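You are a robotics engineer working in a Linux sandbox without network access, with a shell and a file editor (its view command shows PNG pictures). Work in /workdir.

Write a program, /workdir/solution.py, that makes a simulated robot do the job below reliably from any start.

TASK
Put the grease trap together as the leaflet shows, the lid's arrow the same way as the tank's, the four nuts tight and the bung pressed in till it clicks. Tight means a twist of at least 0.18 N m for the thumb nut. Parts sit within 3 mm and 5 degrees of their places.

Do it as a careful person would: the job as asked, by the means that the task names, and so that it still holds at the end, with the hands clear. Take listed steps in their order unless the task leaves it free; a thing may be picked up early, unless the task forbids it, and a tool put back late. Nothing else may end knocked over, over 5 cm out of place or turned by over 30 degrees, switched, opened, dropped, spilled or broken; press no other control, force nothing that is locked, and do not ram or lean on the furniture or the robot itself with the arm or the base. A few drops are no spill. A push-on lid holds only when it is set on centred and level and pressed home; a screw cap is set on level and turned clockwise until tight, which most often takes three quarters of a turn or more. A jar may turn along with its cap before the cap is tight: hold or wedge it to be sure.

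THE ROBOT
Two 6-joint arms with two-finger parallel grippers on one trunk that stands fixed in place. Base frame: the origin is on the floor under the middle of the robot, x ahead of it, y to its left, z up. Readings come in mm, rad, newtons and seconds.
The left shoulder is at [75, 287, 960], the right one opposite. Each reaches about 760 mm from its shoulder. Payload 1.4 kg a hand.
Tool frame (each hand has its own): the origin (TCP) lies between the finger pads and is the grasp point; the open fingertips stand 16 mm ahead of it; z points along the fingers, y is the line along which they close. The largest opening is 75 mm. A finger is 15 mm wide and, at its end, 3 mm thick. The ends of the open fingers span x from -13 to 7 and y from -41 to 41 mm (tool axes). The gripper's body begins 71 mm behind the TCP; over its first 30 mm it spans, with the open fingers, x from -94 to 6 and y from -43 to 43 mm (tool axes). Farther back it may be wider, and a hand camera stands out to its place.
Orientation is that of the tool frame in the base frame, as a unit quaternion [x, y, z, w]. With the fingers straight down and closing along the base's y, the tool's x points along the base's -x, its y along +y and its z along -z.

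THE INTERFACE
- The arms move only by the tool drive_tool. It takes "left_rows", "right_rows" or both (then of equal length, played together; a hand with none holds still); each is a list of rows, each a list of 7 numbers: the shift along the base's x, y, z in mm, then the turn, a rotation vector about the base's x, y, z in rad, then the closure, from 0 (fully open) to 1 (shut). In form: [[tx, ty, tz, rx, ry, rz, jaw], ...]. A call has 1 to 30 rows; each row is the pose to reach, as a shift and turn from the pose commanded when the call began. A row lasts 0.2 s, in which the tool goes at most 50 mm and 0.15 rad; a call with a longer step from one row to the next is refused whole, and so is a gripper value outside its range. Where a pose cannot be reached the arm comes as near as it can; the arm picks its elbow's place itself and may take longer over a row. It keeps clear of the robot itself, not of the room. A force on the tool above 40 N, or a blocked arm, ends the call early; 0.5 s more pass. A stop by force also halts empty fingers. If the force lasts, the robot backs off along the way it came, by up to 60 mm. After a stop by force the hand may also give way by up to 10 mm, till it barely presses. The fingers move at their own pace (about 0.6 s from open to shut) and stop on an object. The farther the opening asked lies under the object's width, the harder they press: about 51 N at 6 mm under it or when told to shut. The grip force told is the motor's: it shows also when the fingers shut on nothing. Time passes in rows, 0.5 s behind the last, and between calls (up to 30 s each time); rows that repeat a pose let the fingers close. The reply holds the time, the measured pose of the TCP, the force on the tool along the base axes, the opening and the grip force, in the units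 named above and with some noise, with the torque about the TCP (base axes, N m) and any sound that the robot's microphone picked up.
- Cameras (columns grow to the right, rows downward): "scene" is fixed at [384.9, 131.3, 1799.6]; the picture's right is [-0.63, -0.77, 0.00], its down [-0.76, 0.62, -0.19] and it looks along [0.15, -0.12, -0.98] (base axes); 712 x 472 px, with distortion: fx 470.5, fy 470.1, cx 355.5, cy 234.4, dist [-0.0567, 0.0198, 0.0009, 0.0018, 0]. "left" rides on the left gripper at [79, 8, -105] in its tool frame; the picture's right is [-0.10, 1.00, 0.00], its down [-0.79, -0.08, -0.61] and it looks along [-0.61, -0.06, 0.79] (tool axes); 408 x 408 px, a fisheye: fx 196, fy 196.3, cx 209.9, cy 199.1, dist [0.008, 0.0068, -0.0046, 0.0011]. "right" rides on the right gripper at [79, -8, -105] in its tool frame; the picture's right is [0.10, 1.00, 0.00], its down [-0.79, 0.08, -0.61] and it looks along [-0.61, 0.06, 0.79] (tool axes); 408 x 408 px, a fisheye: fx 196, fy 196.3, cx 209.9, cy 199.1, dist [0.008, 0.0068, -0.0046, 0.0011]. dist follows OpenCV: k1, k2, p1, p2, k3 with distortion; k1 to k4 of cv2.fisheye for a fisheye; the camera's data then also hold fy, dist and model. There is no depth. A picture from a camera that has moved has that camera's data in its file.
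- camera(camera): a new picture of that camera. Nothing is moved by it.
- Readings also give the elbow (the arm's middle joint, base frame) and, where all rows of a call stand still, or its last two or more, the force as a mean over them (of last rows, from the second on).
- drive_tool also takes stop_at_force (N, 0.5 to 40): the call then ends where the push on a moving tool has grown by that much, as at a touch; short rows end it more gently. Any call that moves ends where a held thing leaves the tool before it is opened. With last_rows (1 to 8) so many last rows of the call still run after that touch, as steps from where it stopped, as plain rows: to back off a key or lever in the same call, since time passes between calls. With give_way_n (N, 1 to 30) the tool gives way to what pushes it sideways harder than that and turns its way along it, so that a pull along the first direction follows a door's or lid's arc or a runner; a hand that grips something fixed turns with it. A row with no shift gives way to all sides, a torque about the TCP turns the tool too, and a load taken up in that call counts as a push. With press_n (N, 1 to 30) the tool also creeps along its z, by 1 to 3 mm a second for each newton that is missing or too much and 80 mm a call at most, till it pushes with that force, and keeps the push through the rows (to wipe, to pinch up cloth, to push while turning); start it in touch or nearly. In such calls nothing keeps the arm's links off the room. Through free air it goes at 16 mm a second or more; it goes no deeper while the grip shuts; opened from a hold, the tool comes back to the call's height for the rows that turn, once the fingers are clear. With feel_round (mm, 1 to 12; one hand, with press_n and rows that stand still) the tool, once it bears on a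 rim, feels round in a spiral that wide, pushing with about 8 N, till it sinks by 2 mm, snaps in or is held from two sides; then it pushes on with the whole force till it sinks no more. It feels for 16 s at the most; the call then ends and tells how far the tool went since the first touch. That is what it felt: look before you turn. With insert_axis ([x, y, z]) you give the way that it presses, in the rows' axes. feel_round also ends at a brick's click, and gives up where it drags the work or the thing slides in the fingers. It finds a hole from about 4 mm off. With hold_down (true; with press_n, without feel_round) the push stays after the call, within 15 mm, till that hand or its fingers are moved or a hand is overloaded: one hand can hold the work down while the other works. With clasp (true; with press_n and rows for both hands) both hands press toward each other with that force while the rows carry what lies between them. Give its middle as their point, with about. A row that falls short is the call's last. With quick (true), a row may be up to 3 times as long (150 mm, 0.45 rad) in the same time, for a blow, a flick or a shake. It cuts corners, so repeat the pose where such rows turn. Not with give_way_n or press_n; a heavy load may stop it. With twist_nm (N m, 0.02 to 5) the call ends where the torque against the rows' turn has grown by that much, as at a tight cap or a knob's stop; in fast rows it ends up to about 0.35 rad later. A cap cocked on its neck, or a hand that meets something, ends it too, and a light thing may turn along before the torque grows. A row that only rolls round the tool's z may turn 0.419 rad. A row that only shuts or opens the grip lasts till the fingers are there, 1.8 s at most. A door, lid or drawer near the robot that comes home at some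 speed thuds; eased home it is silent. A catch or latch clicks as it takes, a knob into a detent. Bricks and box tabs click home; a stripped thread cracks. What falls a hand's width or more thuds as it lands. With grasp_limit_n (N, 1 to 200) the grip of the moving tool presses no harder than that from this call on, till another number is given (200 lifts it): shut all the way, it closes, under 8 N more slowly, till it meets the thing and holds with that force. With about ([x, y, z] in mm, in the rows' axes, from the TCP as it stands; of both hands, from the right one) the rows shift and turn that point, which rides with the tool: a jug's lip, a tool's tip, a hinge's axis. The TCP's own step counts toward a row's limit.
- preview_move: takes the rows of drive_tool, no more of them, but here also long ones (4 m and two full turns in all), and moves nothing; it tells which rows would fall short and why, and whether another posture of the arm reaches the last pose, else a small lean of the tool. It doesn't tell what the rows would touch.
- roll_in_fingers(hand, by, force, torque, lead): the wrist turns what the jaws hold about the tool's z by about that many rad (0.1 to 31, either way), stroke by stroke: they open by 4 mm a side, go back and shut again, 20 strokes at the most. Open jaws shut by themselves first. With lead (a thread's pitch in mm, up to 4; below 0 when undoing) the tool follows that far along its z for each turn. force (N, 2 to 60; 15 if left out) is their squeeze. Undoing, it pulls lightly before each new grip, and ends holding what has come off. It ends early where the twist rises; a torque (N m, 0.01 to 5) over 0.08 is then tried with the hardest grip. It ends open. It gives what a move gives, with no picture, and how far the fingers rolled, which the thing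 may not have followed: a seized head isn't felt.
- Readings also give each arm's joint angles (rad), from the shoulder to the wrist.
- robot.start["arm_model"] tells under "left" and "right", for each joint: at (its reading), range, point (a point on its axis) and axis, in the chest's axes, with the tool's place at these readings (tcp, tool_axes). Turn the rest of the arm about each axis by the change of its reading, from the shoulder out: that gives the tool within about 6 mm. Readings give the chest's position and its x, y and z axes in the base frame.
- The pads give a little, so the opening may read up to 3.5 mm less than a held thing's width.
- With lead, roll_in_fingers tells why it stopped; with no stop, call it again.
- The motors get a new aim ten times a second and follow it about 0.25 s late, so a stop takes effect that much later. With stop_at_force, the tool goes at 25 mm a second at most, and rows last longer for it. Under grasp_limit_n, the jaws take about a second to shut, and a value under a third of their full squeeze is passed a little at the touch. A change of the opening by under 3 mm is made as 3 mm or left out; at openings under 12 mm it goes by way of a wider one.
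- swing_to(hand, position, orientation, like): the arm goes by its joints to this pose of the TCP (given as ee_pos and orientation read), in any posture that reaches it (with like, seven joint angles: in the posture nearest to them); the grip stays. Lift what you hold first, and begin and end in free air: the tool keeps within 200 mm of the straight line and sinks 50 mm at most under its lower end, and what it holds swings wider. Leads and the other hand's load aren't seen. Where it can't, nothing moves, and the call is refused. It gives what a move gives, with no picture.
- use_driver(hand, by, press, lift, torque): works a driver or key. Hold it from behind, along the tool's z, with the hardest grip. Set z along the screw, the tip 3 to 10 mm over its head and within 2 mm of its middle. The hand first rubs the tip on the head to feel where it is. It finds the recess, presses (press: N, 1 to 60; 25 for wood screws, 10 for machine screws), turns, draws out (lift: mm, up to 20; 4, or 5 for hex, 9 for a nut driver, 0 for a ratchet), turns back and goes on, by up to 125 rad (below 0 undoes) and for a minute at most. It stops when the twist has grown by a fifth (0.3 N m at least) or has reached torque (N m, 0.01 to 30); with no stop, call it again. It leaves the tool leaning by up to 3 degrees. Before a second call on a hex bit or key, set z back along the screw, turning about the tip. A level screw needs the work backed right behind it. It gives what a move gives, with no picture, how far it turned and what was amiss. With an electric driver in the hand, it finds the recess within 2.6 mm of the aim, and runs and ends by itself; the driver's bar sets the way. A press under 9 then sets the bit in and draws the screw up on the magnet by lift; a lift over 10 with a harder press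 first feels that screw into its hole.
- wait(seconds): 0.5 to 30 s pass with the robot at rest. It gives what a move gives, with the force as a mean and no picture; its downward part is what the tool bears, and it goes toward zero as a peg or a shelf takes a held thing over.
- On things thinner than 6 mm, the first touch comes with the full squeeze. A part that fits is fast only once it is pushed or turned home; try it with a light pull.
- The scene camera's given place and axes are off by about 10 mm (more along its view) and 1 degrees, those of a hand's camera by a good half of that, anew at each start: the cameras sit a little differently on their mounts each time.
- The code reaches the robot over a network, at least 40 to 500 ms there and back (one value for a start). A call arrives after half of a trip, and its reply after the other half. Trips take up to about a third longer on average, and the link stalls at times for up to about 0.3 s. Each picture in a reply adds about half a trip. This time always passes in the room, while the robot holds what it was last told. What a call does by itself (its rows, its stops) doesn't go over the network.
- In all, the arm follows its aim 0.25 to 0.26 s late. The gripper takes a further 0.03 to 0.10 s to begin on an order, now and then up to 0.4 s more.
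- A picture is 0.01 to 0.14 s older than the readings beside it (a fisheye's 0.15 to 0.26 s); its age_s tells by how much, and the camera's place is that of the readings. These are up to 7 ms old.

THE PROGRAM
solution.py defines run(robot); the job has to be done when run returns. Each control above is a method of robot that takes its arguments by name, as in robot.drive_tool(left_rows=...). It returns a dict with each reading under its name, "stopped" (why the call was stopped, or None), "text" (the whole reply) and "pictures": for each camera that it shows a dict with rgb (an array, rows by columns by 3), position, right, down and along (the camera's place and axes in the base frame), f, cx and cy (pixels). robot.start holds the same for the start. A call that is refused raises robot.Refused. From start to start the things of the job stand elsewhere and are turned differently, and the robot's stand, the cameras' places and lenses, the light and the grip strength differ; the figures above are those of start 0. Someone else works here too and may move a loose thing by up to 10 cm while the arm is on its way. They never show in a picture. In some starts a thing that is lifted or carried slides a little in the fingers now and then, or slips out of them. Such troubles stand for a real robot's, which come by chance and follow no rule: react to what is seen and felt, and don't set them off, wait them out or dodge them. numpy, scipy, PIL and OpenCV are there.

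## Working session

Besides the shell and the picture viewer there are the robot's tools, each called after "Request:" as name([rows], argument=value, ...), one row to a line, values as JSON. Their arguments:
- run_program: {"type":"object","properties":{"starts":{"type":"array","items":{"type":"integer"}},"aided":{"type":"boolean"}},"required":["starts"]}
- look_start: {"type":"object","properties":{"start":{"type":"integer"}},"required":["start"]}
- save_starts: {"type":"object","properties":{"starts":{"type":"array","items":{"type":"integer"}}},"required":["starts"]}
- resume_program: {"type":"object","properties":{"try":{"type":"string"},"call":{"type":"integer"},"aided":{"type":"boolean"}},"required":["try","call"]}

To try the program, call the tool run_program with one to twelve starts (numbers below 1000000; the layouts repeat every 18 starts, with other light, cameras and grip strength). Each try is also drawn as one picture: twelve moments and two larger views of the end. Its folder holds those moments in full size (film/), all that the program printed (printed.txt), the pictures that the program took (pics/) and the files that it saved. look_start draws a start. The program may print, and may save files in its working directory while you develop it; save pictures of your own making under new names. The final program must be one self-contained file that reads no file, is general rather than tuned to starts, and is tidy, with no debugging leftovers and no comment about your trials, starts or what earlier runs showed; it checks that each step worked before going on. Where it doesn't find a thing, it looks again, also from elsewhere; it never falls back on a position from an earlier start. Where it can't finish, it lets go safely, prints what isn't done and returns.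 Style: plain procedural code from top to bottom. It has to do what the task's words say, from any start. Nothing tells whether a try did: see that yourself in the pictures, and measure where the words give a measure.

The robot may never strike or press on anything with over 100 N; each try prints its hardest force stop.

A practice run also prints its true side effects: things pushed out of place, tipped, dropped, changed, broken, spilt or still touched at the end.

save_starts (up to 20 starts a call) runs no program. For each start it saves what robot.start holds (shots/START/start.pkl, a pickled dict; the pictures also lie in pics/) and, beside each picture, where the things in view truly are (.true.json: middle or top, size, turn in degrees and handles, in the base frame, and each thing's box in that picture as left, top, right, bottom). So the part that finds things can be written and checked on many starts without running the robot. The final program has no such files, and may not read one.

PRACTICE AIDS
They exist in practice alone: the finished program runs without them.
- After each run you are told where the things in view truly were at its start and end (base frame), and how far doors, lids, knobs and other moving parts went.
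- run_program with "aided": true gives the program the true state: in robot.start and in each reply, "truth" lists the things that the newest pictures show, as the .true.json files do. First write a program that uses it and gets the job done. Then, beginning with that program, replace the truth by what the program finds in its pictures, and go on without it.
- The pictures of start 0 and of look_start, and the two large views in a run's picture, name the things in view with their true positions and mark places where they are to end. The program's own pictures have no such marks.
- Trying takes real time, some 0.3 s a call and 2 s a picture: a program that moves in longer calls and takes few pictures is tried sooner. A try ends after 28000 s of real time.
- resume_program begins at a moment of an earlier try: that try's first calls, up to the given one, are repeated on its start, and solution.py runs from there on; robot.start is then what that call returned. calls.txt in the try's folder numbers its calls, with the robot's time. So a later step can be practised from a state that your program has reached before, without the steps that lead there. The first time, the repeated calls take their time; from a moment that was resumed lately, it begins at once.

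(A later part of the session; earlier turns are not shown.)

```bash
cd /workdir && cat src/i_steps.py
```

```text
# ---------------------------------------------------------------- bringing the far studs within reach

def drag_tank(k, goal):
    """Pinches stud k and slides that end of the tank till the stud stands at a point."""
    point, scene = np.array([*STUDS[k], STUD_TOP - 4.5]), obstacles()
    options = []
    for hand in HANDS:
        bearing = heading(apply(inverse(where("tank")), shoulder(hand)) - point) + np.pi
        for tilt in range(15, 41, 5):
            grip = grip_at(point, tilt * DEG, bearing)
            ends = (where("tank") @ grip, pose(goal - apply(where("tank"), point)) @ where("tank") @ grip)
            options.append((min(ease(hand, tool, 30, {}, 30) for tool in ends) - .1 * tilt, hand, grip))
    _, hand, grip = max(options, key=lambda option: option[0])
    close_in(hand, "tank", grip, 30, 22)
    set_jaws(hand, 0, HARDEST)
    log("stud", *rd(hand))  #dev
    if not 2 < S.opening[hand] < 9:
        raise Trouble("the stud is not in the fingers")
    grip, force = inverse(where("tank")) @ where(hand), 5
    for _ in range(30):
        at = apply(where("tank"), point)
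        gap = (goal - at) * (1, 1, 0)
        if np.linalg.norm(gap) < 6 or force > 20 or S.opening[hand] < 2:
            break
        tool, before = pose(8 * unit(gap)) @ where("tank") @ grip, apply(where(hand), PAD)
        drive(hand, pressing(hand, [tool] * 2, [force * unit(gap)] * 2, [at] * 2))
        shift, arm = (apply(where(hand), PAD) - before) * (1, 1, 0), np.cross(UP, at - where("tank")[:3, 3])
        slide = np.linalg.solve(np.eye(3) + np.outer(arm, arm) / 100 ** 2, shift)
        guess = pose(where("tank")[:3, 3] + slide, rot_z(arm @ slide / 100 ** 2) @ where("tank")[:3, :3])
        spread = 1 + .3 * np.linalg.norm(shift)
        put("tank", "board", guess, (spread, spread, .5, .005, .005, spread / 120))
        look(hand, *{"tank", "lid"} & {"tank", *riders("tank")}, "board")
        moved = (apply(where("tank"), point) - at) @ unit(gap)
        force += 1.5 if moved < 2 else -1 if moved > 12 else 0
        log("drag", force, shift, moved, gap, *rel("tank", "board"), [truth_of("tank")[k] for k in ("centre", "yaw", "tilt")], *rd(hand))  #dev
    loosen("tank", (1, 1, 0, 0, 0, .5 * DEG))
    let_go(hand, 30, 30)
    watch(hand, "board")
    if np.linalg.norm((goal - apply(where("tank"), point))[:2]) > 12:
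        raise Trouble("the tank does not slide")


def draw_near(k):
    """If no hand can work at far stud k, draws that end of the tank toward the robot."""
    for _ in range(3):
        stud = apply(where("tank"), (*STUDS[k], 0))
        far = min(np.linalg.norm((stud - apply(base_error(hand, S.x), shoulder(hand)))[:2]) for hand in HANDS)
        log("far", k, float(far))  #dev
        if far < 606:
            return
        near = apply(where("tank"), (*STUDS[3 - k], STUD_TOP - 4.5))
        S.drawn_from.setdefault(k, near)
        way = where("tank")[:3, :3] @ unit(np.array([-.3 * np.sign(STUDS[k][0]), -1, 0]))
        drag_tank(3 - k, near + way * ((far - 585) / 1.1 + 4))
    raise Trouble("a far stud stays out of reach")


def push_back(k):
    """Slides the end of the tank that was drawn near back to where it stood."""
    if k in S.drawn_from:
        drag_tank(3 - k, S.drawn_from[k])
        del S.drawn_from[k]


# ---------------------------------------------------------------- the steps of the leaflet

def grip_anew(hand, name):
    """Stands a plate that has shifted in the fingers on an end of the tank's flange, and grips it afresh."""
    ends = [pose((x, 0, FLANGE_TOP)) for x in (-114, 114)]
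    place = max(ends, key=lambda end: reach_margin(hand, where("tank") @ end @ S.grip))
    carry(hand, name, raised(place, 30))
    line_up(hand, name, raised(place, 14), 1.5, .02)
    guide(hand, name, [place])
    poses = line(where(hand), where("tank") @ place @ S.grip, 4)
    drive(hand, pressing(hand, poses, [-3 * UP] * len(poses), [where(name)[:3, 3]] * len(poses)))
    watch(hand, load=False)
    x, y, _ = apply(inverse(where("tank")), apply(where(name), (0, 0, 20)))
    put(name, "tank", where("tank") @ pose((x, y, FLANGE_TOP)), (1, 5, .3, .2 * DEG, 1.5 * DEG, 1 * DEG))
    drive(hand, [wanted_joints(hand, where(hand))] * 4, [1, 1, closure(12), closure(12)])
    tell(name)  #dev
    try:
        get_round(hand, name, S.grip)
    finally:
        grasp(hand, name, S.grip, S.grip)


def fit_plate(name):
    """Sets the plate's near corner into its slot, then the far one, and slides it down."""
    def corner_at(y, z, slant):
        return pose((SLOT_X[name], y, z), rot_x(slant * DEG)) @ pose((0, 60.8, 0))

    goal = pose((SLOT_X[name], 0, TANK_FLOOR))
    styles = [(grip_at((0, y, PLATE_HEIGHT[name] - depth), tilt * DEG, 90 * DEG), .05 * tilt - .15 * y - .4 * depth)
              for tilt in range(16, 77, 4) for y in (0, -15, -30, -42, -50) for depth in (15, 21)]
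    hand = take(name, styles, BOTH_WAYS, goal, 105)
    if S.setbacks in (2, 4) or np.linalg.norm(between(S.grip, inverse(local_pose(name))) * (1, 1, 1, 57, 57, 57)) > 12:
        grip_anew(hand, name)
    carry(hand, name, corner_at(-55, FLANGE_TOP + 28, 8))
    line_up(hand, name, corner_at(-55, FLANGE_TOP + 6, 8), .8, .012)
    guide(hand, name, [corner_at(-55, RIB_TOP, 8)], 4)
    jiggle(hand, name, corner_at(-55, RIB_TOP - 1, 8), (0, -60, 0), 2, 2, rows=14)
    guide(hand, name, [corner_at(-58, RIB_TOP - 6, 8), corner_at(-65, RIB_TOP - 6, 7), corner_at(-65, RIB_TOP - 8, 3.5)], 4)
    jiggle(hand, name, corner_at(-64, RIB_TOP - 8, 3), (0, 60, 0), 1.5, 2, rows=14)
    guide(hand, name, [corner_at(-63, RIB_TOP - 12, 0), corner_at(-61, RIB_TOP - 25, 0)], 4)
    watch(hand, load=False)
    corners = apply(inverse(where("tank") @ goal) @ where(name), [(0, -60, 0), (0, 60, 0)])
    log("in slot", corners.ravel(), *rd(hand))  #dev
    if abs(corners[:, 0]).max() > 3.3 or corners[:, 2].max() > 80:
        raise Trouble(f"the {name} does not enter its slot")
    short = stop_short(name, tool_for(name, goal), obstacles(name))
    for force in (0, 2, 4, 6):
        poses = line(where(hand), raised(where(hand), short - off(name, goal)[1]), 7)
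        drive(hand, pressing(hand, poses, [-force * UP] * len(poses), [apply(tool, PAD) for tool in poses]))
        watch(hand, load=False)
        log("down", short, force, np.array(off(name, goal)), *rd(hand))  #dev
        if off(name, goal)[1] < short + 5:
            break
    else:
        raise Trouble(f"the {name} does not slide down its slot")
    leave_thing(hand, name)
    put(name, "tank", where("tank") @ goal, (.5, .7, 3 + short / 3, .5 * DEG, .5 * DEG, .4 * DEG))
    look_down_on(hand, (SLOT_X[name] - 45, -30, 200))
    check_seat(hand, name, goal)


def fit_strainer(name):
    goal = pose((STRAINER_X, 0, TANK_FLOOR), rot_z(90 * DEG))
    styles = [(grip_at((0, 0, 86.5), tilt * DEG), .05 * tilt) for tilt in range(0, 56, 5)]
    hand = take(name, styles, BOTH_WAYS, goal, 105)
    carry(hand, name, raised(goal, 122))
    line_up(hand, name, raised(goal, 104), 1, .015)
    short = stop_short(name, tool_for(name, goal), obstacles(name))
    for height in (65, short):
        guide(hand, name, [raised(goal, height)], 8)
        watch(hand)
        if off(name, goal)[1] > height + 14:
            raise Trouble("the strainer does not go into the tank")
    for _ in range(3):
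        settle(hand, tool_for(name, raised(goal, short)), .6, 2, .012, local_pose(name)[:3, 3])
        watch(hand)
        if off(name, goal)[0] < 1:
            break
    log(short, *rd(hand))  #dev
    leave_thing(hand, name)
    put(name, "tank", where("tank") @ goal, (2, 2, 3, .5 * DEG, .5 * DEG, 1 * DEG))
    look_down_on(hand, (STRAINER_X + 30, -30, 200))
    check_seat(hand, name, goal)


def fit_pipe(name):
    goal = pose((SPIGOT_X, 0, TANK_FLOOR))
    styles = [(grip_at((0, 0, z), tilt * DEG), .05 * tilt + .4 * (z - 60)) for tilt in range(0, 56, 5) for z in (60, 66, 72)]
    hand = take(name, styles, ALL_ROUND, goal, 105)
    carry(hand, name, raised(goal, 120))
    watch(hand)
    guide(hand, name, [raised(goal, 105), raised(goal, 45)], 8)
    line_up(hand, name, raised(goal, 26), .5, .02)
    guide(hand, name, [raised(goal, 12)], 4)
    for k in range(5):
        watch(hand)
        if off(name, goal)[1] < 16.5:
            break
        jiggle(hand, name, raised(goal, 16), (0, 0, 0), 2, 1.5 + .6 * k, rows=20)
    else:
        raise Trouble("the pipe does not go onto its spigot")
    guide(hand, name, [raised(goal, -3)], 4)
    drive(hand, pressing(hand, [tool_for(name, goal)] * 2, [-4 * UP] * 2, [where(name)[:3, 3]] * 2))
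    watch(hand)
    leave_thing(hand, name)
    check_seat(hand, name, goal, level=3.5)


def stud_depths():
    """How far each stud has entered the lid."""
    return STUD_TOP - apply(inverse(where("tank")) @ where("lid"), np.c_[STUDS, np.zeros(4)])[:, 2]


def thread_lid(hand):
    """Works the slanted lid onto one stud, then onto its neighbour, then onto the other two."""
    def slanted(spot, pitch, roll):
        return pose(np.add(spot, STUD_TOP * UP), rot_y(pitch * DEG) @ rot_x(roll * DEG)) @ pose(np.negative(spot))

    stages = [((*STUDS[0], 0), -1.5, -3, 2, 0), ((*STUDS[1], 0), -1.5, -4, 2, .005), ((0, -74, 0), 0, -2.5, 3, .005)]
    place = raised(slanted(*stages[0][:3]), 4)
    move(hand, tool_for("lid", place), 7)
    watch(hand)
    settle(hand, tool_for("lid", place), .8, 2, .012, apply(local_pose("lid"), stages[0][0]))
    failures = [0, 0, 0]
    while max(failures) < 5:
        depth = stud_depths()
        log("depths", depth, *rel("lid"))  #dev
        if depth.min() > 3.5:
            return
        k = 0 if depth[0] < 3 else 1 if depth[1] < 3 else 2
        spot, pitch, roll, force, turn = stages[k]
        stray = pose(np.r_[RANDOM.normal(0, 1, 2) * min(failures[k], 1), 0])
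        jiggle(hand, "lid", stray @ slanted(spot, pitch, roll), spot, force, 2.5 + .4 * failures[k], turn)
        failures[k] += 1
        watch(hand)
    raise Trouble("the lid does not go over the studs")


def fit_lid(name):
    draw_near(0)
    goal = pose((0, 0, FLANGE_TOP))
    styles = [(grip_at((x * np.cos(bearing), 0, 16), tilt * DEG, bearing), .05 * tilt - .2 * x)
              for tilt in range(0, 61, 5) for x in (0, -12, -24) for bearing in BOTH_WAYS]
    hand = take(name, styles, (0,), goal, 30)
    carry(hand, name, pose((0, -65, STUD_TOP + 16)))
    watch(hand)
    move(hand, leaned_into_reach(hand, tool_for(name, pose((0, 0, STUD_TOP + 14)))), 10)
    thread_lid(hand)
    for _ in range(4):
        jiggle(hand, name, goal, (0, 0, 0), 4, 1, rows=10)
        watch(hand)
        log(stud_depths())  #dev
        if stud_depths().min() > 15.5:
            break
    else:
        raise Trouble("the lid does not come down on the tank")
    leave_thing(hand, name)
    check_seat(hand, name, goal, level=3, height=3)


def stroke_range(hand, name):
    """The tilt and the first and last bearing of the widest clockwise stroke round a nut on its stud."""
    centre, scene = raised(where(name), FLANGE_TOP + LID_THICKNESS - nut_height(name))[:3, 3], obstacles(name)
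    bearings = heading(centre - shoulder(hand)) + np.arange(-70, 71, 5) * DEG
    options = [(-999, 0, 0, 0)]
    for tilt in np.arange(10, 46, 5) * DEG:
        first = None
        for bearing in bearings:
            tool = pose(centre) @ grip_at((0, 0, 11.5), tilt, bearing)
            free = min(reach_margin(hand, tool), reach_margin(hand, raised(tool, 20))) > -2 and hand_room(tool, 40, scene) > 2
            first = None if not free else bearing if first is None else first
            if free:
                options.append((bearing - first - .6 * tilt - 6 * max(tilt - 40 * DEG, 0), tilt, bearing, first))
    _, tilt, first, last = max(options)
    log("stroke", tilt / DEG, (first - bearings[14]) / DEG, (last - bearings[14]) / DEG)  #dev
    if first - last < 20 * DEG:
        raise Trouble(f"the {hand} hand has no room to turn the nut")
    return tilt, first, last


def nut_height(name):
    return (inverse(where("tank")) @ where(name))[2, 3]


def twist(hand, name):
    """The clockwise torque (N m) on the nut, told by how far the wrist's joints trail their commands."""
    share = np.linalg.solve(arm_jacobian(hand, S.q[hand], where(name)[:3, 3] + 12 * UP), (0, 0, 0, 0, 0, -1))
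    return (share * trailing(hand) - abs(share) * FRICTION)[3:] @ STIFFNESS[3:]


def screw_down(hand, name):
    """Runs the nut down with light, quick strokes and tightens it with firm, slow ones."""
    def tool_at(bearing):
        return pose(where(name)[:3, 3]) @ grip_at((0, 0, 11.5), tilt, bearing)

    use(hand)
    tilt, first, last = stroke_range(hand, name)
    travel(hand, raised(tool_at(first), 22), 40)
    watch(hand, "lid", name)
    move(hand, tool_at(first), 8)
    turned, firm = 0, False
    while turned < 12 * 2 * np.pi:
        loosen(name, (0, 0, .5, 0, 0, 0))
        if not watch(hand, "lid", name)[name]:
            raise Trouble("the nut is not on its stud")
        settle(hand, tool_at(first), 2, 2, .04, PAD, 2)
        firm = firm or nut_height(name) < FLANGE_TOP + LID_THICKNESS + .4
        end = max(last, first - 90 * DEG) if firm else last
        poses = [tool_at(b) for b in np.linspace(first, end, int((first - end) / (.1 if firm else .29)) + 2)[1:]]
        commands = pressing(hand, poses, [-2 * UP] * len(poses), [where(name)[:3, 3]] * len(poses))
        drive(hand, [arm_joints(hand, S.aim[hand])[0]] + commands, [1] * (len(poses) + 1),
              quick=True, grasp_limit_n=40 if firm else 10)
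        turned += first - end
        torque = twist(hand, name)
        log("turned", turned / 6.283, firm, float(torque), float(nut_height(name)), np.array(miss(hand, tool_at(end))), *rd(hand)[4:])  #dev
        tell(name)  #dev
        if not in_fingers(hand, name):
            raise Trouble("the nut is not in the fingers")
        if firm and torque > .32:
            if nut_height(name) > FLANGE_TOP + LID_THICKNESS + 2.5:
                raise Trouble("the nut binds before it is down")
            return let_go(hand, 40, 30)
        firm = firm or torque > .09 and nut_height(name) < FLANGE_TOP + LID_THICKNESS + 2
        poses = [tool_at(b) for b in np.linspace(end, first, int((first - end) / .33) + 2)]
        drive(hand, [wanted_joints(hand, poses[0])] + commands_along(hand, poses[1:]), [closure(40)] * len(poses), quick=True)
    raise Trouble("the nut does not get tight")


def fit_nut(k):
    """Sets the handiest free nut on stud k, unless one is there already, and screws it tight."""
    stud = pose((*STUDS[k], STUD_TOP))
    if k < 2:
        draw_near(k)
    if k not in S.nut_on:
        styles = [(grip_above(4, tilt * DEG), .1 * tilt + max(tilt - 40, 0)) for tilt in (0, 10, 20, 25, 30, 35, 40, 45)]
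        free = [nut for nut in NUTS if S.parent[nut] in HANDS] or [nut for nut in NUTS if S.parent[nut] == "board"]
        name = max(free, key=lambda nut: len(free) == 1 or choose_grip(nut, styles, ALL_ROUND, raised(stud, -7), 25)[0])
        hand = take(name, styles, ALL_ROUND, raised(stud, -7), 25)
        carry(hand, name, raised(stud, 22))
        line_up(hand, name, raised(stud, 4), .6, .02, "lid")
        for n in range(5):
            jiggle(hand, name, raised(stud, -1), (0, 0, 0), 1.5, 2 + .4 * n, rows=20)
            watch(hand, "lid")
            level, above, _ = off(name, stud)
            log("on stud", float(level), float(above), *rd(hand))  #dev
            if above < -3.5 or level > 5:
                break
        if not -10 < above < -3.5 or level > 3:
            raise Trouble("the nut does not find its stud")
        S.nut_on[k] = hand, name
        leave_thing(hand, name, 22)
        check_seat(hand, name, stud, level=4)
        checkpoint("nut placed %d" % k)  #dev
    screw_down(*S.nut_on[k])


def fit_bung(name):
    """Works the bung into its hole and presses harder, step by step, till it snaps in."""
    goal = pose((BUNG_HOLE_X, 0, FLANGE_TOP + LID_THICKNESS - 8))
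    styles = [(grip_above(12.5, tilt * DEG), .15 * tilt) for tilt in range(0, 41, 5)]
    hand = take(name, styles, ALL_ROUND, goal, 30)
    carry(hand, name, raised(goal, 32))
    line_up(hand, name, raised(goal, 12), .6, .02, "lid")
    for k in range(5):
        jiggle(hand, name, raised(goal, 7), (0, 0, 0), 3.5, 1.5 + .5 * k, rows=20)
        watch(hand, "lid")
        log("in hole", np.array(off(name, goal)), *rd(hand))  #dev
        if off(name, goal)[1] < 6.3:
            break
    else:
        raise Trouble("the bung does not find its hole")
    for force in range(8, 27, 2):
        drive(hand, pressing(hand, [tool_for(name, goal)] * 2, [-force * UP] * 2, [where(name)[:3, 3]] * 2))
        clicked = bool(S.reply.get("heard"))
        watch(hand, "lid")
        log("press", force, np.array(off(name, goal)), *rd(hand))  #dev
        if clicked or off(name, goal)[2] > 6 * DEG:
            break
    if not clicked and off(name, goal)[1] > 2:
        raise Trouble("the bung does not click in")
    leave_thing(hand, name, 25)
    check_seat(hand, name, goal, level=4)


# ---------------------------------------------------------------- the job

def find_kit(picture):
    """Finds the board; if the arms hide it, they make way and the scene camera looks again."""
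    if find_board(picture):
        return
    for hand in HANDS:
        bearing = SIDE[hand] * 1.2
        tool = pose(shoulder(hand) + rot_z(bearing) @ (230, 0, 120), tool_axes(bearing, 0))
        drive(hand, commands_along(hand, line(where(hand), raised(where(hand), 70), 25)))
        drive(hand, commands_along(hand, arc(hand, where(hand), tool, 25)))
        if find_board(snapshot("scene")):
            return
    raise Trouble("the parts board is not to be seen")


def attempt(what, step, argument):
    """Does a step; after trouble it makes things safe and begins the step again."""
    for S.setbacks in range(6):
        try:
            step(argument)
            checkpoint("done " + what)  #dev
            return True
        except Trouble as trouble:
            print(f"{what}: {trouble}")
            log("TROUBLE", what, trouble)  #dev
            checkpoint("trouble " + what)  #dev
        try:
            recover()
        except Trouble as trouble:
            print(f"{what}: {trouble}")
            log("TROUBLE in recover", what, trouble)  #dev
    return False


def finish():
    """Sets down whatever is still held, where it was taken from, and takes the hand away."""
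    hand = S.working
    name = held_by(hand)
    if name:
        place = inverse(where("tank")) @ S.source[name]
        travel(hand, leaned_into_reach(hand, tool_for(name, raised(place, 25))))
        move(hand, leaned_into_reach(hand, tool_for(name, raised(place, -2))), 5)
        put(name, "board", where(name))
        let_go(hand, JAWS[name][0], 50)
    park(hand)


def run(robot):
    steps = [("finding the kit", find_kit, begin(robot)), ("bringing the tank within reach", draw_near, 0),
             *[(name, fit_plate, name) for name in SLOT_X],
             ("strainer", fit_strainer, "strainer"), ("pipe", fit_pipe, "pipe"), ("lid", fit_lid, "lid"),
             ("far left nut", fit_nut, 0), ("sliding the tank's left end back", push_back, 0),
             ("far right nut", fit_nut, 1), ("sliding the tank's right end back", push_back, 1),
             ("near right nut", fit_nut, 2), ("near left nut", fit_nut, 3), ("bung", fit_bung, "bung")]
    steps = steps[resumed_at(robot, steps):]  #dev
    while steps and attempt(*steps[0]):
        steps.pop(0)
    if S.working:
        attempt("clearing the hands", lambda _: finish(), None)
    print("Not done: " + ", ".join(step[0] for step in steps) if steps else "The grease trap is put together.")
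```

```bash
cd /workdir && cat src/c_vision.py src/d_things.py
```

```text
# ---------------------------------------------------------------- edges in pictures

def camera_pose(picture):
    u, _, v = np.linalg.svd(np.column_stack([picture["right"], picture["down"], picture["along"]]))
    return pose(picture["position"], u @ v)


def project(picture, X):
    """Pixels of points given in the camera's frame."""
    k = picture["dist"]
    if picture.get("model") == "fisheye":
        r = np.hypot(X[..., 0], X[..., 1]) + 1e-9
        t = np.arctan2(r, X[..., 2])
        s = t * np.polyval([k[3], k[2], k[1], k[0], 1], t * t) / r
        x, y = X[..., 0] * s, X[..., 1] * s
    else:
        a, b = X[..., 0] / X[..., 2], X[..., 1] / X[..., 2]
        r2 = a * a + b * b
        s = np.polyval([k[4], k[1], k[0], 1], r2)
        x = a * s + 2 * k[2] * a * b + k[3] * (r2 + 2 * a * a)
        y = b * s + k[2] * (r2 + 2 * b * b) + 2 * k[3] * a * b
    return np.stack([picture["cx"] + picture["f"] * x, picture["cy"] + picture["fy"] * y], -1)


def hidden(points, solids, margin):
    """Which points (camera frame) lie behind one of the solids, grown by the margin."""
    if not solids or not len(points):
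        return np.zeros(len(points), bool)
    planes = np.vstack(solids)
    first = np.cumsum([0] + [len(s) for s in solids[:-1]])
    slope = points @ planes[:, :3].T + 1e-9
    t = (margin - planes[:, 3]) / slope
    enter = np.maximum.reduceat(np.where(slope < 0, t, 0), first, axis=1)
    leave = np.minimum.reduceat(np.where(slope > 0, t, 1), first, axis=1)
    return (enter < leave).any(1)


def in_picture(picture, X, uv, border=6):
    height, width = picture["rgb"].shape[:2]
    inside = (uv > border).all(-1) & (uv < (width - border, height - border)).all(-1)
    if picture.get("model") == "fisheye":
        return inside & (np.hypot(uv[..., 0] - picture["cx"], uv[..., 1] - picture["cy"]) < 1.09 * picture["f"])
    return inside & (X[..., 2] > 0)


def visible_samples(picture, part, M, blockers, spacing=3.):
    """The samples of a shape at pose M (camera frame) that should show, about `spacing` pixels apart."""
    seen = placed(M, part)
    e = seen["edges"]
    X, kind = e[:, :3], e[:, 15]
    sight, scale = -unit(X), picture["f"] / np.linalg.norm(X, axis=1)
    face1, face2 = (sight * e[:, 6:9]).sum(1), (sight * e[:, 9:12]).sum(1)
    contour = np.where(kind == PRINTED, face1 > .08, face1 * face2 < 0)
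    crease = (kind == SHARP) & (np.minimum(face1 * e[:, 12], face2 * e[:, 13]) * scale > 2.5)
    uv = project(picture, X)
    step = (project(picture, X + .1 * e[:, 3:6]) - uv) * 10
    pixels = np.linalg.norm(step, axis=1) * e[:, 14]
    ids = np.flatnonzero((contour | crease) & in_picture(picture, X, uv))
    ids = ids[np.diff(np.floor(np.cumsum(pixels[ids]) / spacing), prepend=0) > 0]
    ids = ids[~hidden(X[ids], seen["solids"], -.25)]
    ids = ids[~hidden(X[ids], blockers, 0)]
    normal = unit(step[ids]) @ [[0, 1], [-1, 0]]
    outward = np.where(kind[ids, None] == PRINTED, 0, e[ids, 6:9]) + e[ids, 9:12]
    normal *= np.sign(((project(picture, X[ids] + .1 * outward) - uv[ids]) * normal).sum(1) + 1e-12)[:, None]
    jacobian = np.stack([((project(picture, apply(M @ nudge(d), part["edges"][ids, :3])) - uv[ids]) * normal).sum(1)
                         for d in np.eye(6) * 1e-4], 1) * 1e4
    return {"ids": ids, "uv": uv[ids], "normal": normal, "jacobian": jacobian,
            "colour": e[ids, 16:19] * contour[ids, None], "weight": np.where(contour[ids], 1, .6)}


def edge_peaks(picture, samples, reach):
    """Offsets (pixels) and strengths of the edges that cross each sample's normal."""
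    if "float" not in picture:
        picture["float"] = picture["rgb"].astype(np.float32)
    r = np.arange(-reach - 3, reach + 3.01, .5)
    normal = samples["normal"][:, None]
    line = samples["uv"][:, None] + r[:, None] * normal
    profile = 0
    for k in (-1.6, -.55, .55, 1.6):
        at = (line + k * normal @ [[0, 1], [-1, 0]]).astype(np.float32)
        profile = profile + cv2.remap(picture["float"], at, None, cv2.INTER_LINEAR, borderMode=cv2.BORDER_REPLICATE) / 4
    slope = gaussian_filter1d(profile, 1.3, axis=1, order=1) * 2
    signed = np.maximum(-(slope * samples["colour"][:, None]).sum(2), 0)
    e = np.where(samples["colour"].any(1)[:, None], signed, np.linalg.norm(slope, axis=2))
    before, here, after = e[:, 5:-7], e[:, 6:-6], e[:, 7:-5]
    peak = (here > before) & (here >= after)
    offset = r[6:-6] + np.where(peak, .25 * (after - before) / (2 * here - before - after + 1e-6), 0)
    strongest = cv2.dilate(e, np.ones((1, 17), np.uint8))[:, 6:-6]
    strength = peak * here ** 2 / (here ** 2 + 5. ** 2) * np.sqrt(here / (strongest + 1e-6))
    order = np.argsort(-strength, axis=1)[:, :3 + reach // 2]
    return np.take_along_axis(offset, order, 1), np.take_along_axis(strength, order, 1)


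def edge_odds(offset, strength, shift, blur, reach):
    """How much likelier than clutter each peak is for a sample that lies `shift` along its normal."""
    clutter = (strength.sum(-1, keepdims=True) + 1) / (2 * reach + 6)
    return strength * np.exp(-.5 * ((offset - shift) / blur) ** 2) / (2.5 * blur * clutter)


def search_edges(picture, samples, mean, cov):
    """Tries many nudges around the expected one and gives the best few that differ."""
    J = samples["jacobian"]
    spread = np.sqrt(np.quantile(((J @ cov) * J).sum(1), .97))
    reach = int(np.clip(3.5 * spread + 3, 5, 60))
    offset, strength = edge_peaks(picture, samples, reach)
    grid = np.arange(-reach, reach + .01, .5)
    prior, metric, worth = np.linalg.inv(cov), J.T @ J / len(J), min(.3, 60 / len(J))
    tries = mean + np.vstack([np.zeros(6), RANDOM.multivariate_normal(np.zeros(6), 1.5 * cov, 3000)])
    blur = max(spread / 4, 1.2)
    for level in range(12):
        odds = edge_odds(offset[:, None], strength[:, None], grid[None, :, None], blur, reach).sum(2)
        table = np.pad(np.log(.4 + odds) * samples["weight"][:, None], ((0, 0), (1, 1)), constant_values=-.5)
        cells = np.clip(np.rint(2 * (tries @ J.T + reach)).astype(int) + 1, 0, len(grid) + 1)
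        score = worth * table[np.arange(len(J)), cells].sum(1) - .5 * (((tries - mean) @ prior) * (tries - mean)).sum(1)
        order, best = np.argsort(-score)[:600], []
        while len(order) and len(best) < 12:
            best.append(tries[order[0]])
            apart = tries[order] - best[-1]
            order = order[((apart @ metric) * apart).sum(1) > (1.2 * blur) ** 2]
        if blur <= 1.2 and level >= 2:
            break
        local = np.linalg.inv(prior + metric / (.6 * blur) ** 2)
        steps = RANDOM.multivariate_normal(np.zeros(6), local, 120) * np.linspace(0, 1.3, 120)[:, None]
        tries = (np.array(best)[:, None] + steps).reshape(-1, 6)
        blur = max(blur * .75, 1.2)
    return best[:4]


def refine_edges(picture, part, expected, M, prior, blockers):
    """Settles the pose M on the nearest edges; None if too little of the shape shows."""
    for blurs in ((1.6, 1.3, 1.1, 1.), (.9, .8, .7, .7, .7)):
        samples = visible_samples(picture, part, M, blockers)
        J, step = samples["jacobian"], np.zeros(6)
        if len(J) < 8:
            return None
        offset, strength = edge_peaks(picture, samples, 5)
        worth, away = min(.3, 60 / len(J)), between(expected, M)
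        for blur in blurs:
            odds = edge_odds(offset, strength, (J @ step)[:, None], blur, 5)
            match = odds.sum(1) / (.4 + odds.sum(1))
            target = (odds * offset).sum(1) / (odds.sum(1) + 1e-9)
            weight = match * samples["weight"] * worth / .5 ** 2
            information = (J.T * weight) @ J
            pull = (J.T * weight) @ target
            step = np.linalg.solve(information + prior, pull - prior @ away)
        M = M @ nudge(step)
    away = between(expected, M)
    return {"pose": M, "information": information, "pull": pull - information @ step, "count": len(J),
            "match": np.average(match, weights=samples["weight"]), "samples": samples,
            "residual": target - J @ step, "matches": match,
            "score": worth * np.log(.4 + odds.sum(1)) @ samples["weight"] - .5 * away @ prior @ away}


def fit_shape(picture, part, expected, cov, blockers):
    """Finds a shape near its expected pose (camera frame); cov is that of a nudge in its own axes."""
    samples = visible_samples(picture, part, expected, blockers, 4.)
    if len(samples["ids"]) < 8:
        return None
    prior = np.linalg.inv(cov)
    fits = [refine_edges(picture, part, expected, expected @ nudge(v), prior, blockers)
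            for v in search_edges(picture, samples, np.zeros(6), cov)]
    return max(filter(None, fits), key=lambda fit: fit["score"], default=None)


# ---------------------------------------------------------------- the things of the job
# Each frame has its origin in the middle of the thing's underside; the arrows of tank and lid are +x.

FLANGE_TOP, STUD_TOP, RIB_TOP, TANK_FLOOR, SPIGOT_TOP, LID_THICKNESS = 114, 132, 109, 18, 38, 6
STUDS = [(-108, 74), (108, 74), (108, -74), (-108, -74)]
SLOT_X = {"screen": -35, "baffle": 10, "weir": 55}
PLATE_HEIGHT = {"screen": 90, "baffle": 92, "weir": 72}
RACK_X = {"screen": 290, "baffle": 190, "weir": 240}
STRAINER_X, SPIGOT_X, BUNG_HOLE_X = -73, 84, 80
NUTS = ["nut 1", "nut 2", "nut 3", "nut 4"]
FACING_FRONT = rot_x(90 * DEG)
LID_LABEL = mark(rectangle(-60.2, 60.2, -60.2, -29.9), LID_THICKNESS, YELLOW)

SHAPES = {
    "board": joined(mark(rectangle(-359.5, 359.5, -139.3, 139.3, 8), 0),
                    shape(solids=[block(rectangle(-360, 360, -140, 140), -12, 0)]),
                    shape(solids=[block(rectangle(x - 8, x + 8, 4, 128), 0, 17) for x in RACK_X.values()])),
    "tank": joined(
        mark(rectangle(-122, 122, -86, 86, 8), FLANGE_TOP),
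        rim(rectangle(-107, 107, -62, 62), TANK_FLOOR, FLANGE_TOP, 15),
        walls(107, 62, 122, 86, FLANGE_TOP - 3, FLANGE_TOP),
        walls(107, 62, 109.5, 64.5, 14, FLANGE_TOP - 2),
        shape([outline_edges(rectangle(-109.5, 109.5, -64.5, 64.5), 14, FLANGE_TOP - 3, top=False)],
              [block(rectangle(-108, 108, -63, 63), 14, TANK_FLOOR)]),
        placed(pose((0, -64.5, 0), FACING_FRONT), mark(rectangle(-60, 60, 58, 88), 0, YELLOW)),
        placed(pose((0, 0, 84), rot_y(-90 * DEG)), prism(circle(19.8), 109.5, 132)),
        placed(pose((0, 0, 40), rot_y(90 * DEG)), prism(circle(19.3), 109.5, 132.3, DARK)),
        shape(solids=[block(rectangle(x - 5, x + 5, y - 5, y + 5), TANK_FLOOR, RIB_TOP)
                      for x in SLOT_X.values() for y in (-57, 57)]),
        prism(circle(10.3, SPIGOT_X), TANK_FLOOR, SPIGOT_TOP, bottom=False),
        *[prism(circle(2.9, x, y, 16), FLANGE_TOP, STUD_TOP) for x, y in STUDS]),
    "screen": plate(PLATE_HEIGHT["screen"]),
    "baffle": plate(PLATE_HEIGHT["baffle"], BLUE),
    "weir": plate(PLATE_HEIGHT["weir"], YELLOW),
    "strainer": joined(shape([outline_edges(rectangle(-57.6, 57.6, -28.6, 28.6), 0, 78, rim=2.5)]),
                       rim(rectangle(-55.2, 55.2, -26, 26), 0, 78, 2.5),
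                       shape(solids=[block(rectangle(-57.6, 57.6, -28.6, 28.6), 0, 78)]),
                       prism(rectangle(-5.8, 5.8, -25.5, 25.5), 78, 91.5, bottom=False)),
    "pipe": joined(prism(circle(13.9), 0, 80), rim(circle(10.9), 0, 80, 3)),
    "lid": joined(prism(rectangle(-121.8, 121.8, -85.8, 85.8, 8), 0, LID_THICKNESS),
                  prism(rectangle(-38.5, 38.5, -7.3, 7.3), LID_THICKNESS, 31.6),
                  LID_LABEL,
                  rim(circle(11.3, BUNG_HOLE_X), 0, LID_THICKNESS),
                  *[rim(circle(3.5, x, y, 12), 0, LID_THICKNESS) for x, y in STUDS]),
    "bung": joined(prism(circle(14.7), 8, 10.6, ORANGE), prism(circle(8.8), 10.6, 24),
                   shape(solids=[block(circle(11, sides=12), 0, 8)])),
    **{nut: joined(prism(circle(13.35), 6, 18, RED), mark(circle(2.9, sides=12), 18, DARK),
                   shape(solids=[block(circle(7, sides=12), 0, 6)])) for nut in NUTS},
}

# Where the parts board keeps each part.  This only tells where to look first.
BOARD_PLACE = {"tank": pose((0, 42, 0)), "strainer": pose((215, -75, 0)), "pipe": pose((325, -75, 0)),
               "lid": pose((-262, 0, 0), rot_z(90 * DEG)), "bung": pose((115, -105, 0)),
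               **{name: pose((x, 66, 0)) for name, x in RACK_X.items()},
               **{nut: pose((-125 + 60 * k, -105, 0)) for k, nut in enumerate(NUTS)}}
WEIGHT = {"screen": 1.1, "baffle": .8, "weir": .8, "strainer": 1., "pipe": .3, "lid": 3., "bung": .1,
          **{nut: .1 for nut in NUTS}}  # newtons


# ---------------------------------------------------------------- the arms

HANDS = ("left", "right")
SIDE = {"left": 1, "right": -1}
JOINT_LOW = np.array([-2.583, -1.535, .035, -1.535, .035, -2.059])
JOINT_HIGH = np.array([3.019, 2.059, 3.054, 1.535, 3.106, 2.059])
STIFFNESS = np.array([80, 80, 80, 10, 10, 10.])  # N m per rad
FRICTION = np.array([5, 15, 14, 9, 8, 8.]) / 1000  # how far a joint trails its command
UPPER_ARM, FOREARM, ELBOW_KINK = 264, np.hypot(245, 60), np.arctan2(60, 245)
FLIP = np.diag([-1., 1, -1])
FULL_OPENING = 75
# A finger, from tip to root: z, outer face, and z, x, y of its slanted far edge; y counts from the pad.
FINGER = np.array([(14.8, 3., 14.8, -2.3, -.4), (6.8, 4.2, 6.8, -11.7, -.1), (-1.2, 5.5, -1.2, -19.7, .3),
                   (-13.2, 7.8, -11.2, -27.8, .7), (-25.2, 12.7, -21.2, -35.9, 1.1),
                   (-37.2, 17.5, -31.2, -44.2, 1.5), (-49.2, 22.2, -41.2, -52.9, 2.)])
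FINGER_FRONT = 7.4


def shoulder(hand):
    return np.array([60, 300 * SIDE[hand], 960.])


def arm_chain(hand, q):
    """The tool's pose, and a point on and the direction of each joint's axis."""
    s = SIDE[hand]
    R0 = rot_z(-s * q[0])
    R1 = R0 @ rot_y(q[1])
    R2 = R1 @ rot_y(q[2] - np.pi / 2)
    R3 = R2 @ rot_y(q[3] - np.pi / 2)
    R4 = R3 @ rot_x(s * (q[4] - np.pi / 2))
    R5 = R4 @ rot_z(s * q[5])
    points = np.cumsum([shoulder(hand), R0 @ (20, 0, 0), R1 @ (0, 0, UPPER_ARM), R2 @ (245, 0, 60),
                        R3 @ (0, 0, -74), np.zeros(3)], axis=0)
    axes = np.array([-s * UP, R0[:, 1], R0[:, 1], R0[:, 1], s * R3[:, 0], s * R4[:, 2]])
    return pose(points[5] + R5 @ (-44, 0, -166.3), R5 @ FLIP), points, axes


def arm_jacobian(hand, q, point=None):
    """Shift of a point (the TCP if none) and turn of the tool for each joint's turn, in base axes."""
    tool, points, axes = arm_chain(hand, q)
    return np.hstack([np.cross(axes, (tool[:3, 3] if point is None else point) - points), axes]).T


def arm_joints(hand, tool, least_bend=0.):
    """The joint angles for a tool pose, and how far the arm must stretch (516 at the most)."""
    s = SIDE[hand]
    wrist = apply(tool, (-44, 0, -166.3)) - shoulder(hand)
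    bearing = heading(wrist)
    M = rot_z(-bearing) @ tool[:3, :3] @ FLIP
    pitch = np.arctan2(M[0, 2], M[2, 2])
    x, z = np.hypot(wrist[0], wrist[1]) - 20 + 74 * np.sin(pitch), wrist[2] + 74 * np.cos(pitch)
    stretch = np.hypot(x, z)
    cosine = (stretch ** 2 - UPPER_ARM ** 2 - FOREARM ** 2) / (2 * UPPER_ARM * FOREARM)
    bend = np.arccos(np.clip(cosine, -1, np.cos(least_bend)))
    lift = np.arctan2(x, z) - np.arctan2(FOREARM * np.sin(bend), UPPER_ARM + FOREARM * np.cos(bend))
    return np.array([-s * bearing, lift, bend + ELBOW_KINK, pitch + np.pi - lift - bend - ELBOW_KINK,
                     np.pi / 2 - s * np.arcsin(np.clip(M[1, 2], -1, 1)), s * np.arctan2(M[1, 0], M[1, 1])]), stretch


def own_weight_torque(hand, q):
    tool, points, axes = arm_chain(hand, q)
    middles = np.vstack([points[0], (points[1:4] + points[2:5]) / 2, points[5], apply(tool, (-44, 0, -90))])
    weights = np.array([0, 14.4, 9.8, 4.6, 3.9, 7.8]) / 1000
    levers = np.triu(np.ones((6, 6))) * weights @ middles - points * np.cumsum(weights[::-1])[::-1, None]
    return (np.cross(levers, -UP) * axes).sum(1)


def tool_axes(bearing, tilt):
    """Fingers tilted from straight down toward the bearing, closing level, with the camera behind."""
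    return rot_z(bearing) @ rot_y(-tilt) @ FLIP


def finger_outline(opening):
    """The fingers' edges as the hand's camera sees them."""
    edges, front = [], np.array([1., 0, 0])
    for s in (1, -1):
        out = np.array([0, s, 0.])
        outer = np.c_[np.full(7, FINGER_FRONT), s * (opening / 2 + FINGER[:, 1]), FINGER[:, 0]]
        far = np.c_[FINGER[:, 3], s * (opening / 2 + FINGER[:, 4]), FINGER[:, 2]]
        tip = np.array([FINGER_FRONT, far[0, 1], far[0, 2]])
        edges += [edge(a, b, front, out, 9, 9, PRINTED, ANY) for a, b in zip([tip, *outer], outer)]
        edges += [edge(a, b, -out, -front, 9, 9, PRINTED, ANY) for a, b in zip([tip, *far[:-2]], far)]
    return shape(edges)


def gripper_solids(opening):
    """What hides things from the hand's own camera, a little grown."""
    solids = [block(rectangle(-100, 11, -50, 50), -200, -62), block(rectangle(-100, 11, -62, 62), -75, -56)]
    sections = [(17, 4.5, -4), (-13, 9.5, -32), (-56, 27, -72)]
    for s in (1, -1):
        for pair in zip(sections, sections[1:]):
            solids.append(hull([(x, s * (opening / 2 + y), z) for z, thick, far in pair
                                for x in (far, 9) for y in (-1, thick)]))
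    return solids


def spread_points(corners, step):
    """Points about `step` apart on all lines between the given corners."""
    corners = np.array(corners, float)
    return np.vstack([np.linspace(a, b, int(np.linalg.norm(b - a) / step) + 2)
                      for k, a in enumerate(corners) for b in corners[:k]])


def finger_points():
    points = []
    for z in np.r_[16:-30:-3.5, -30:-72:-7]:
        far = np.interp(-z, np.r_[-FINGER[:, 2], 62], np.r_[FINGER[:, 3], -90])
        thick = np.interp(-z, -FINGER[:, 0], FINGER[:, 1])
        points += [(x, y, z) for x in np.linspace(far, FINGER_FRONT, 5) for y in (0, thick)]
    return np.array(points)


def body_points():
    """Points on the gripper's body, its motors, the camera and the camera's rod."""
    ring = circle(1, sides=10)
    camera = [(90 + 16 * np.cos(a), y, -127 + 16 * np.sin(a)) for a in np.arange(4) * 90 * DEG for y in (-20, -7, 7, 20)]
    return np.vstack([spread_points([(x, y, z) for x in (-94, 6) for y in (-43, 43)], 9) for z in (-71, -101)]
                     + [np.c_[ring * r + (-44, 0), np.full(10, z)] for r, z in ((31, -125), (40, -150), (45, -185))]
                     + [camera, np.linspace((-15, 0, -126), (75, 0, -126), 12)])


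FINGER_POINTS, BODY_POINTS = finger_points(), body_points()
```

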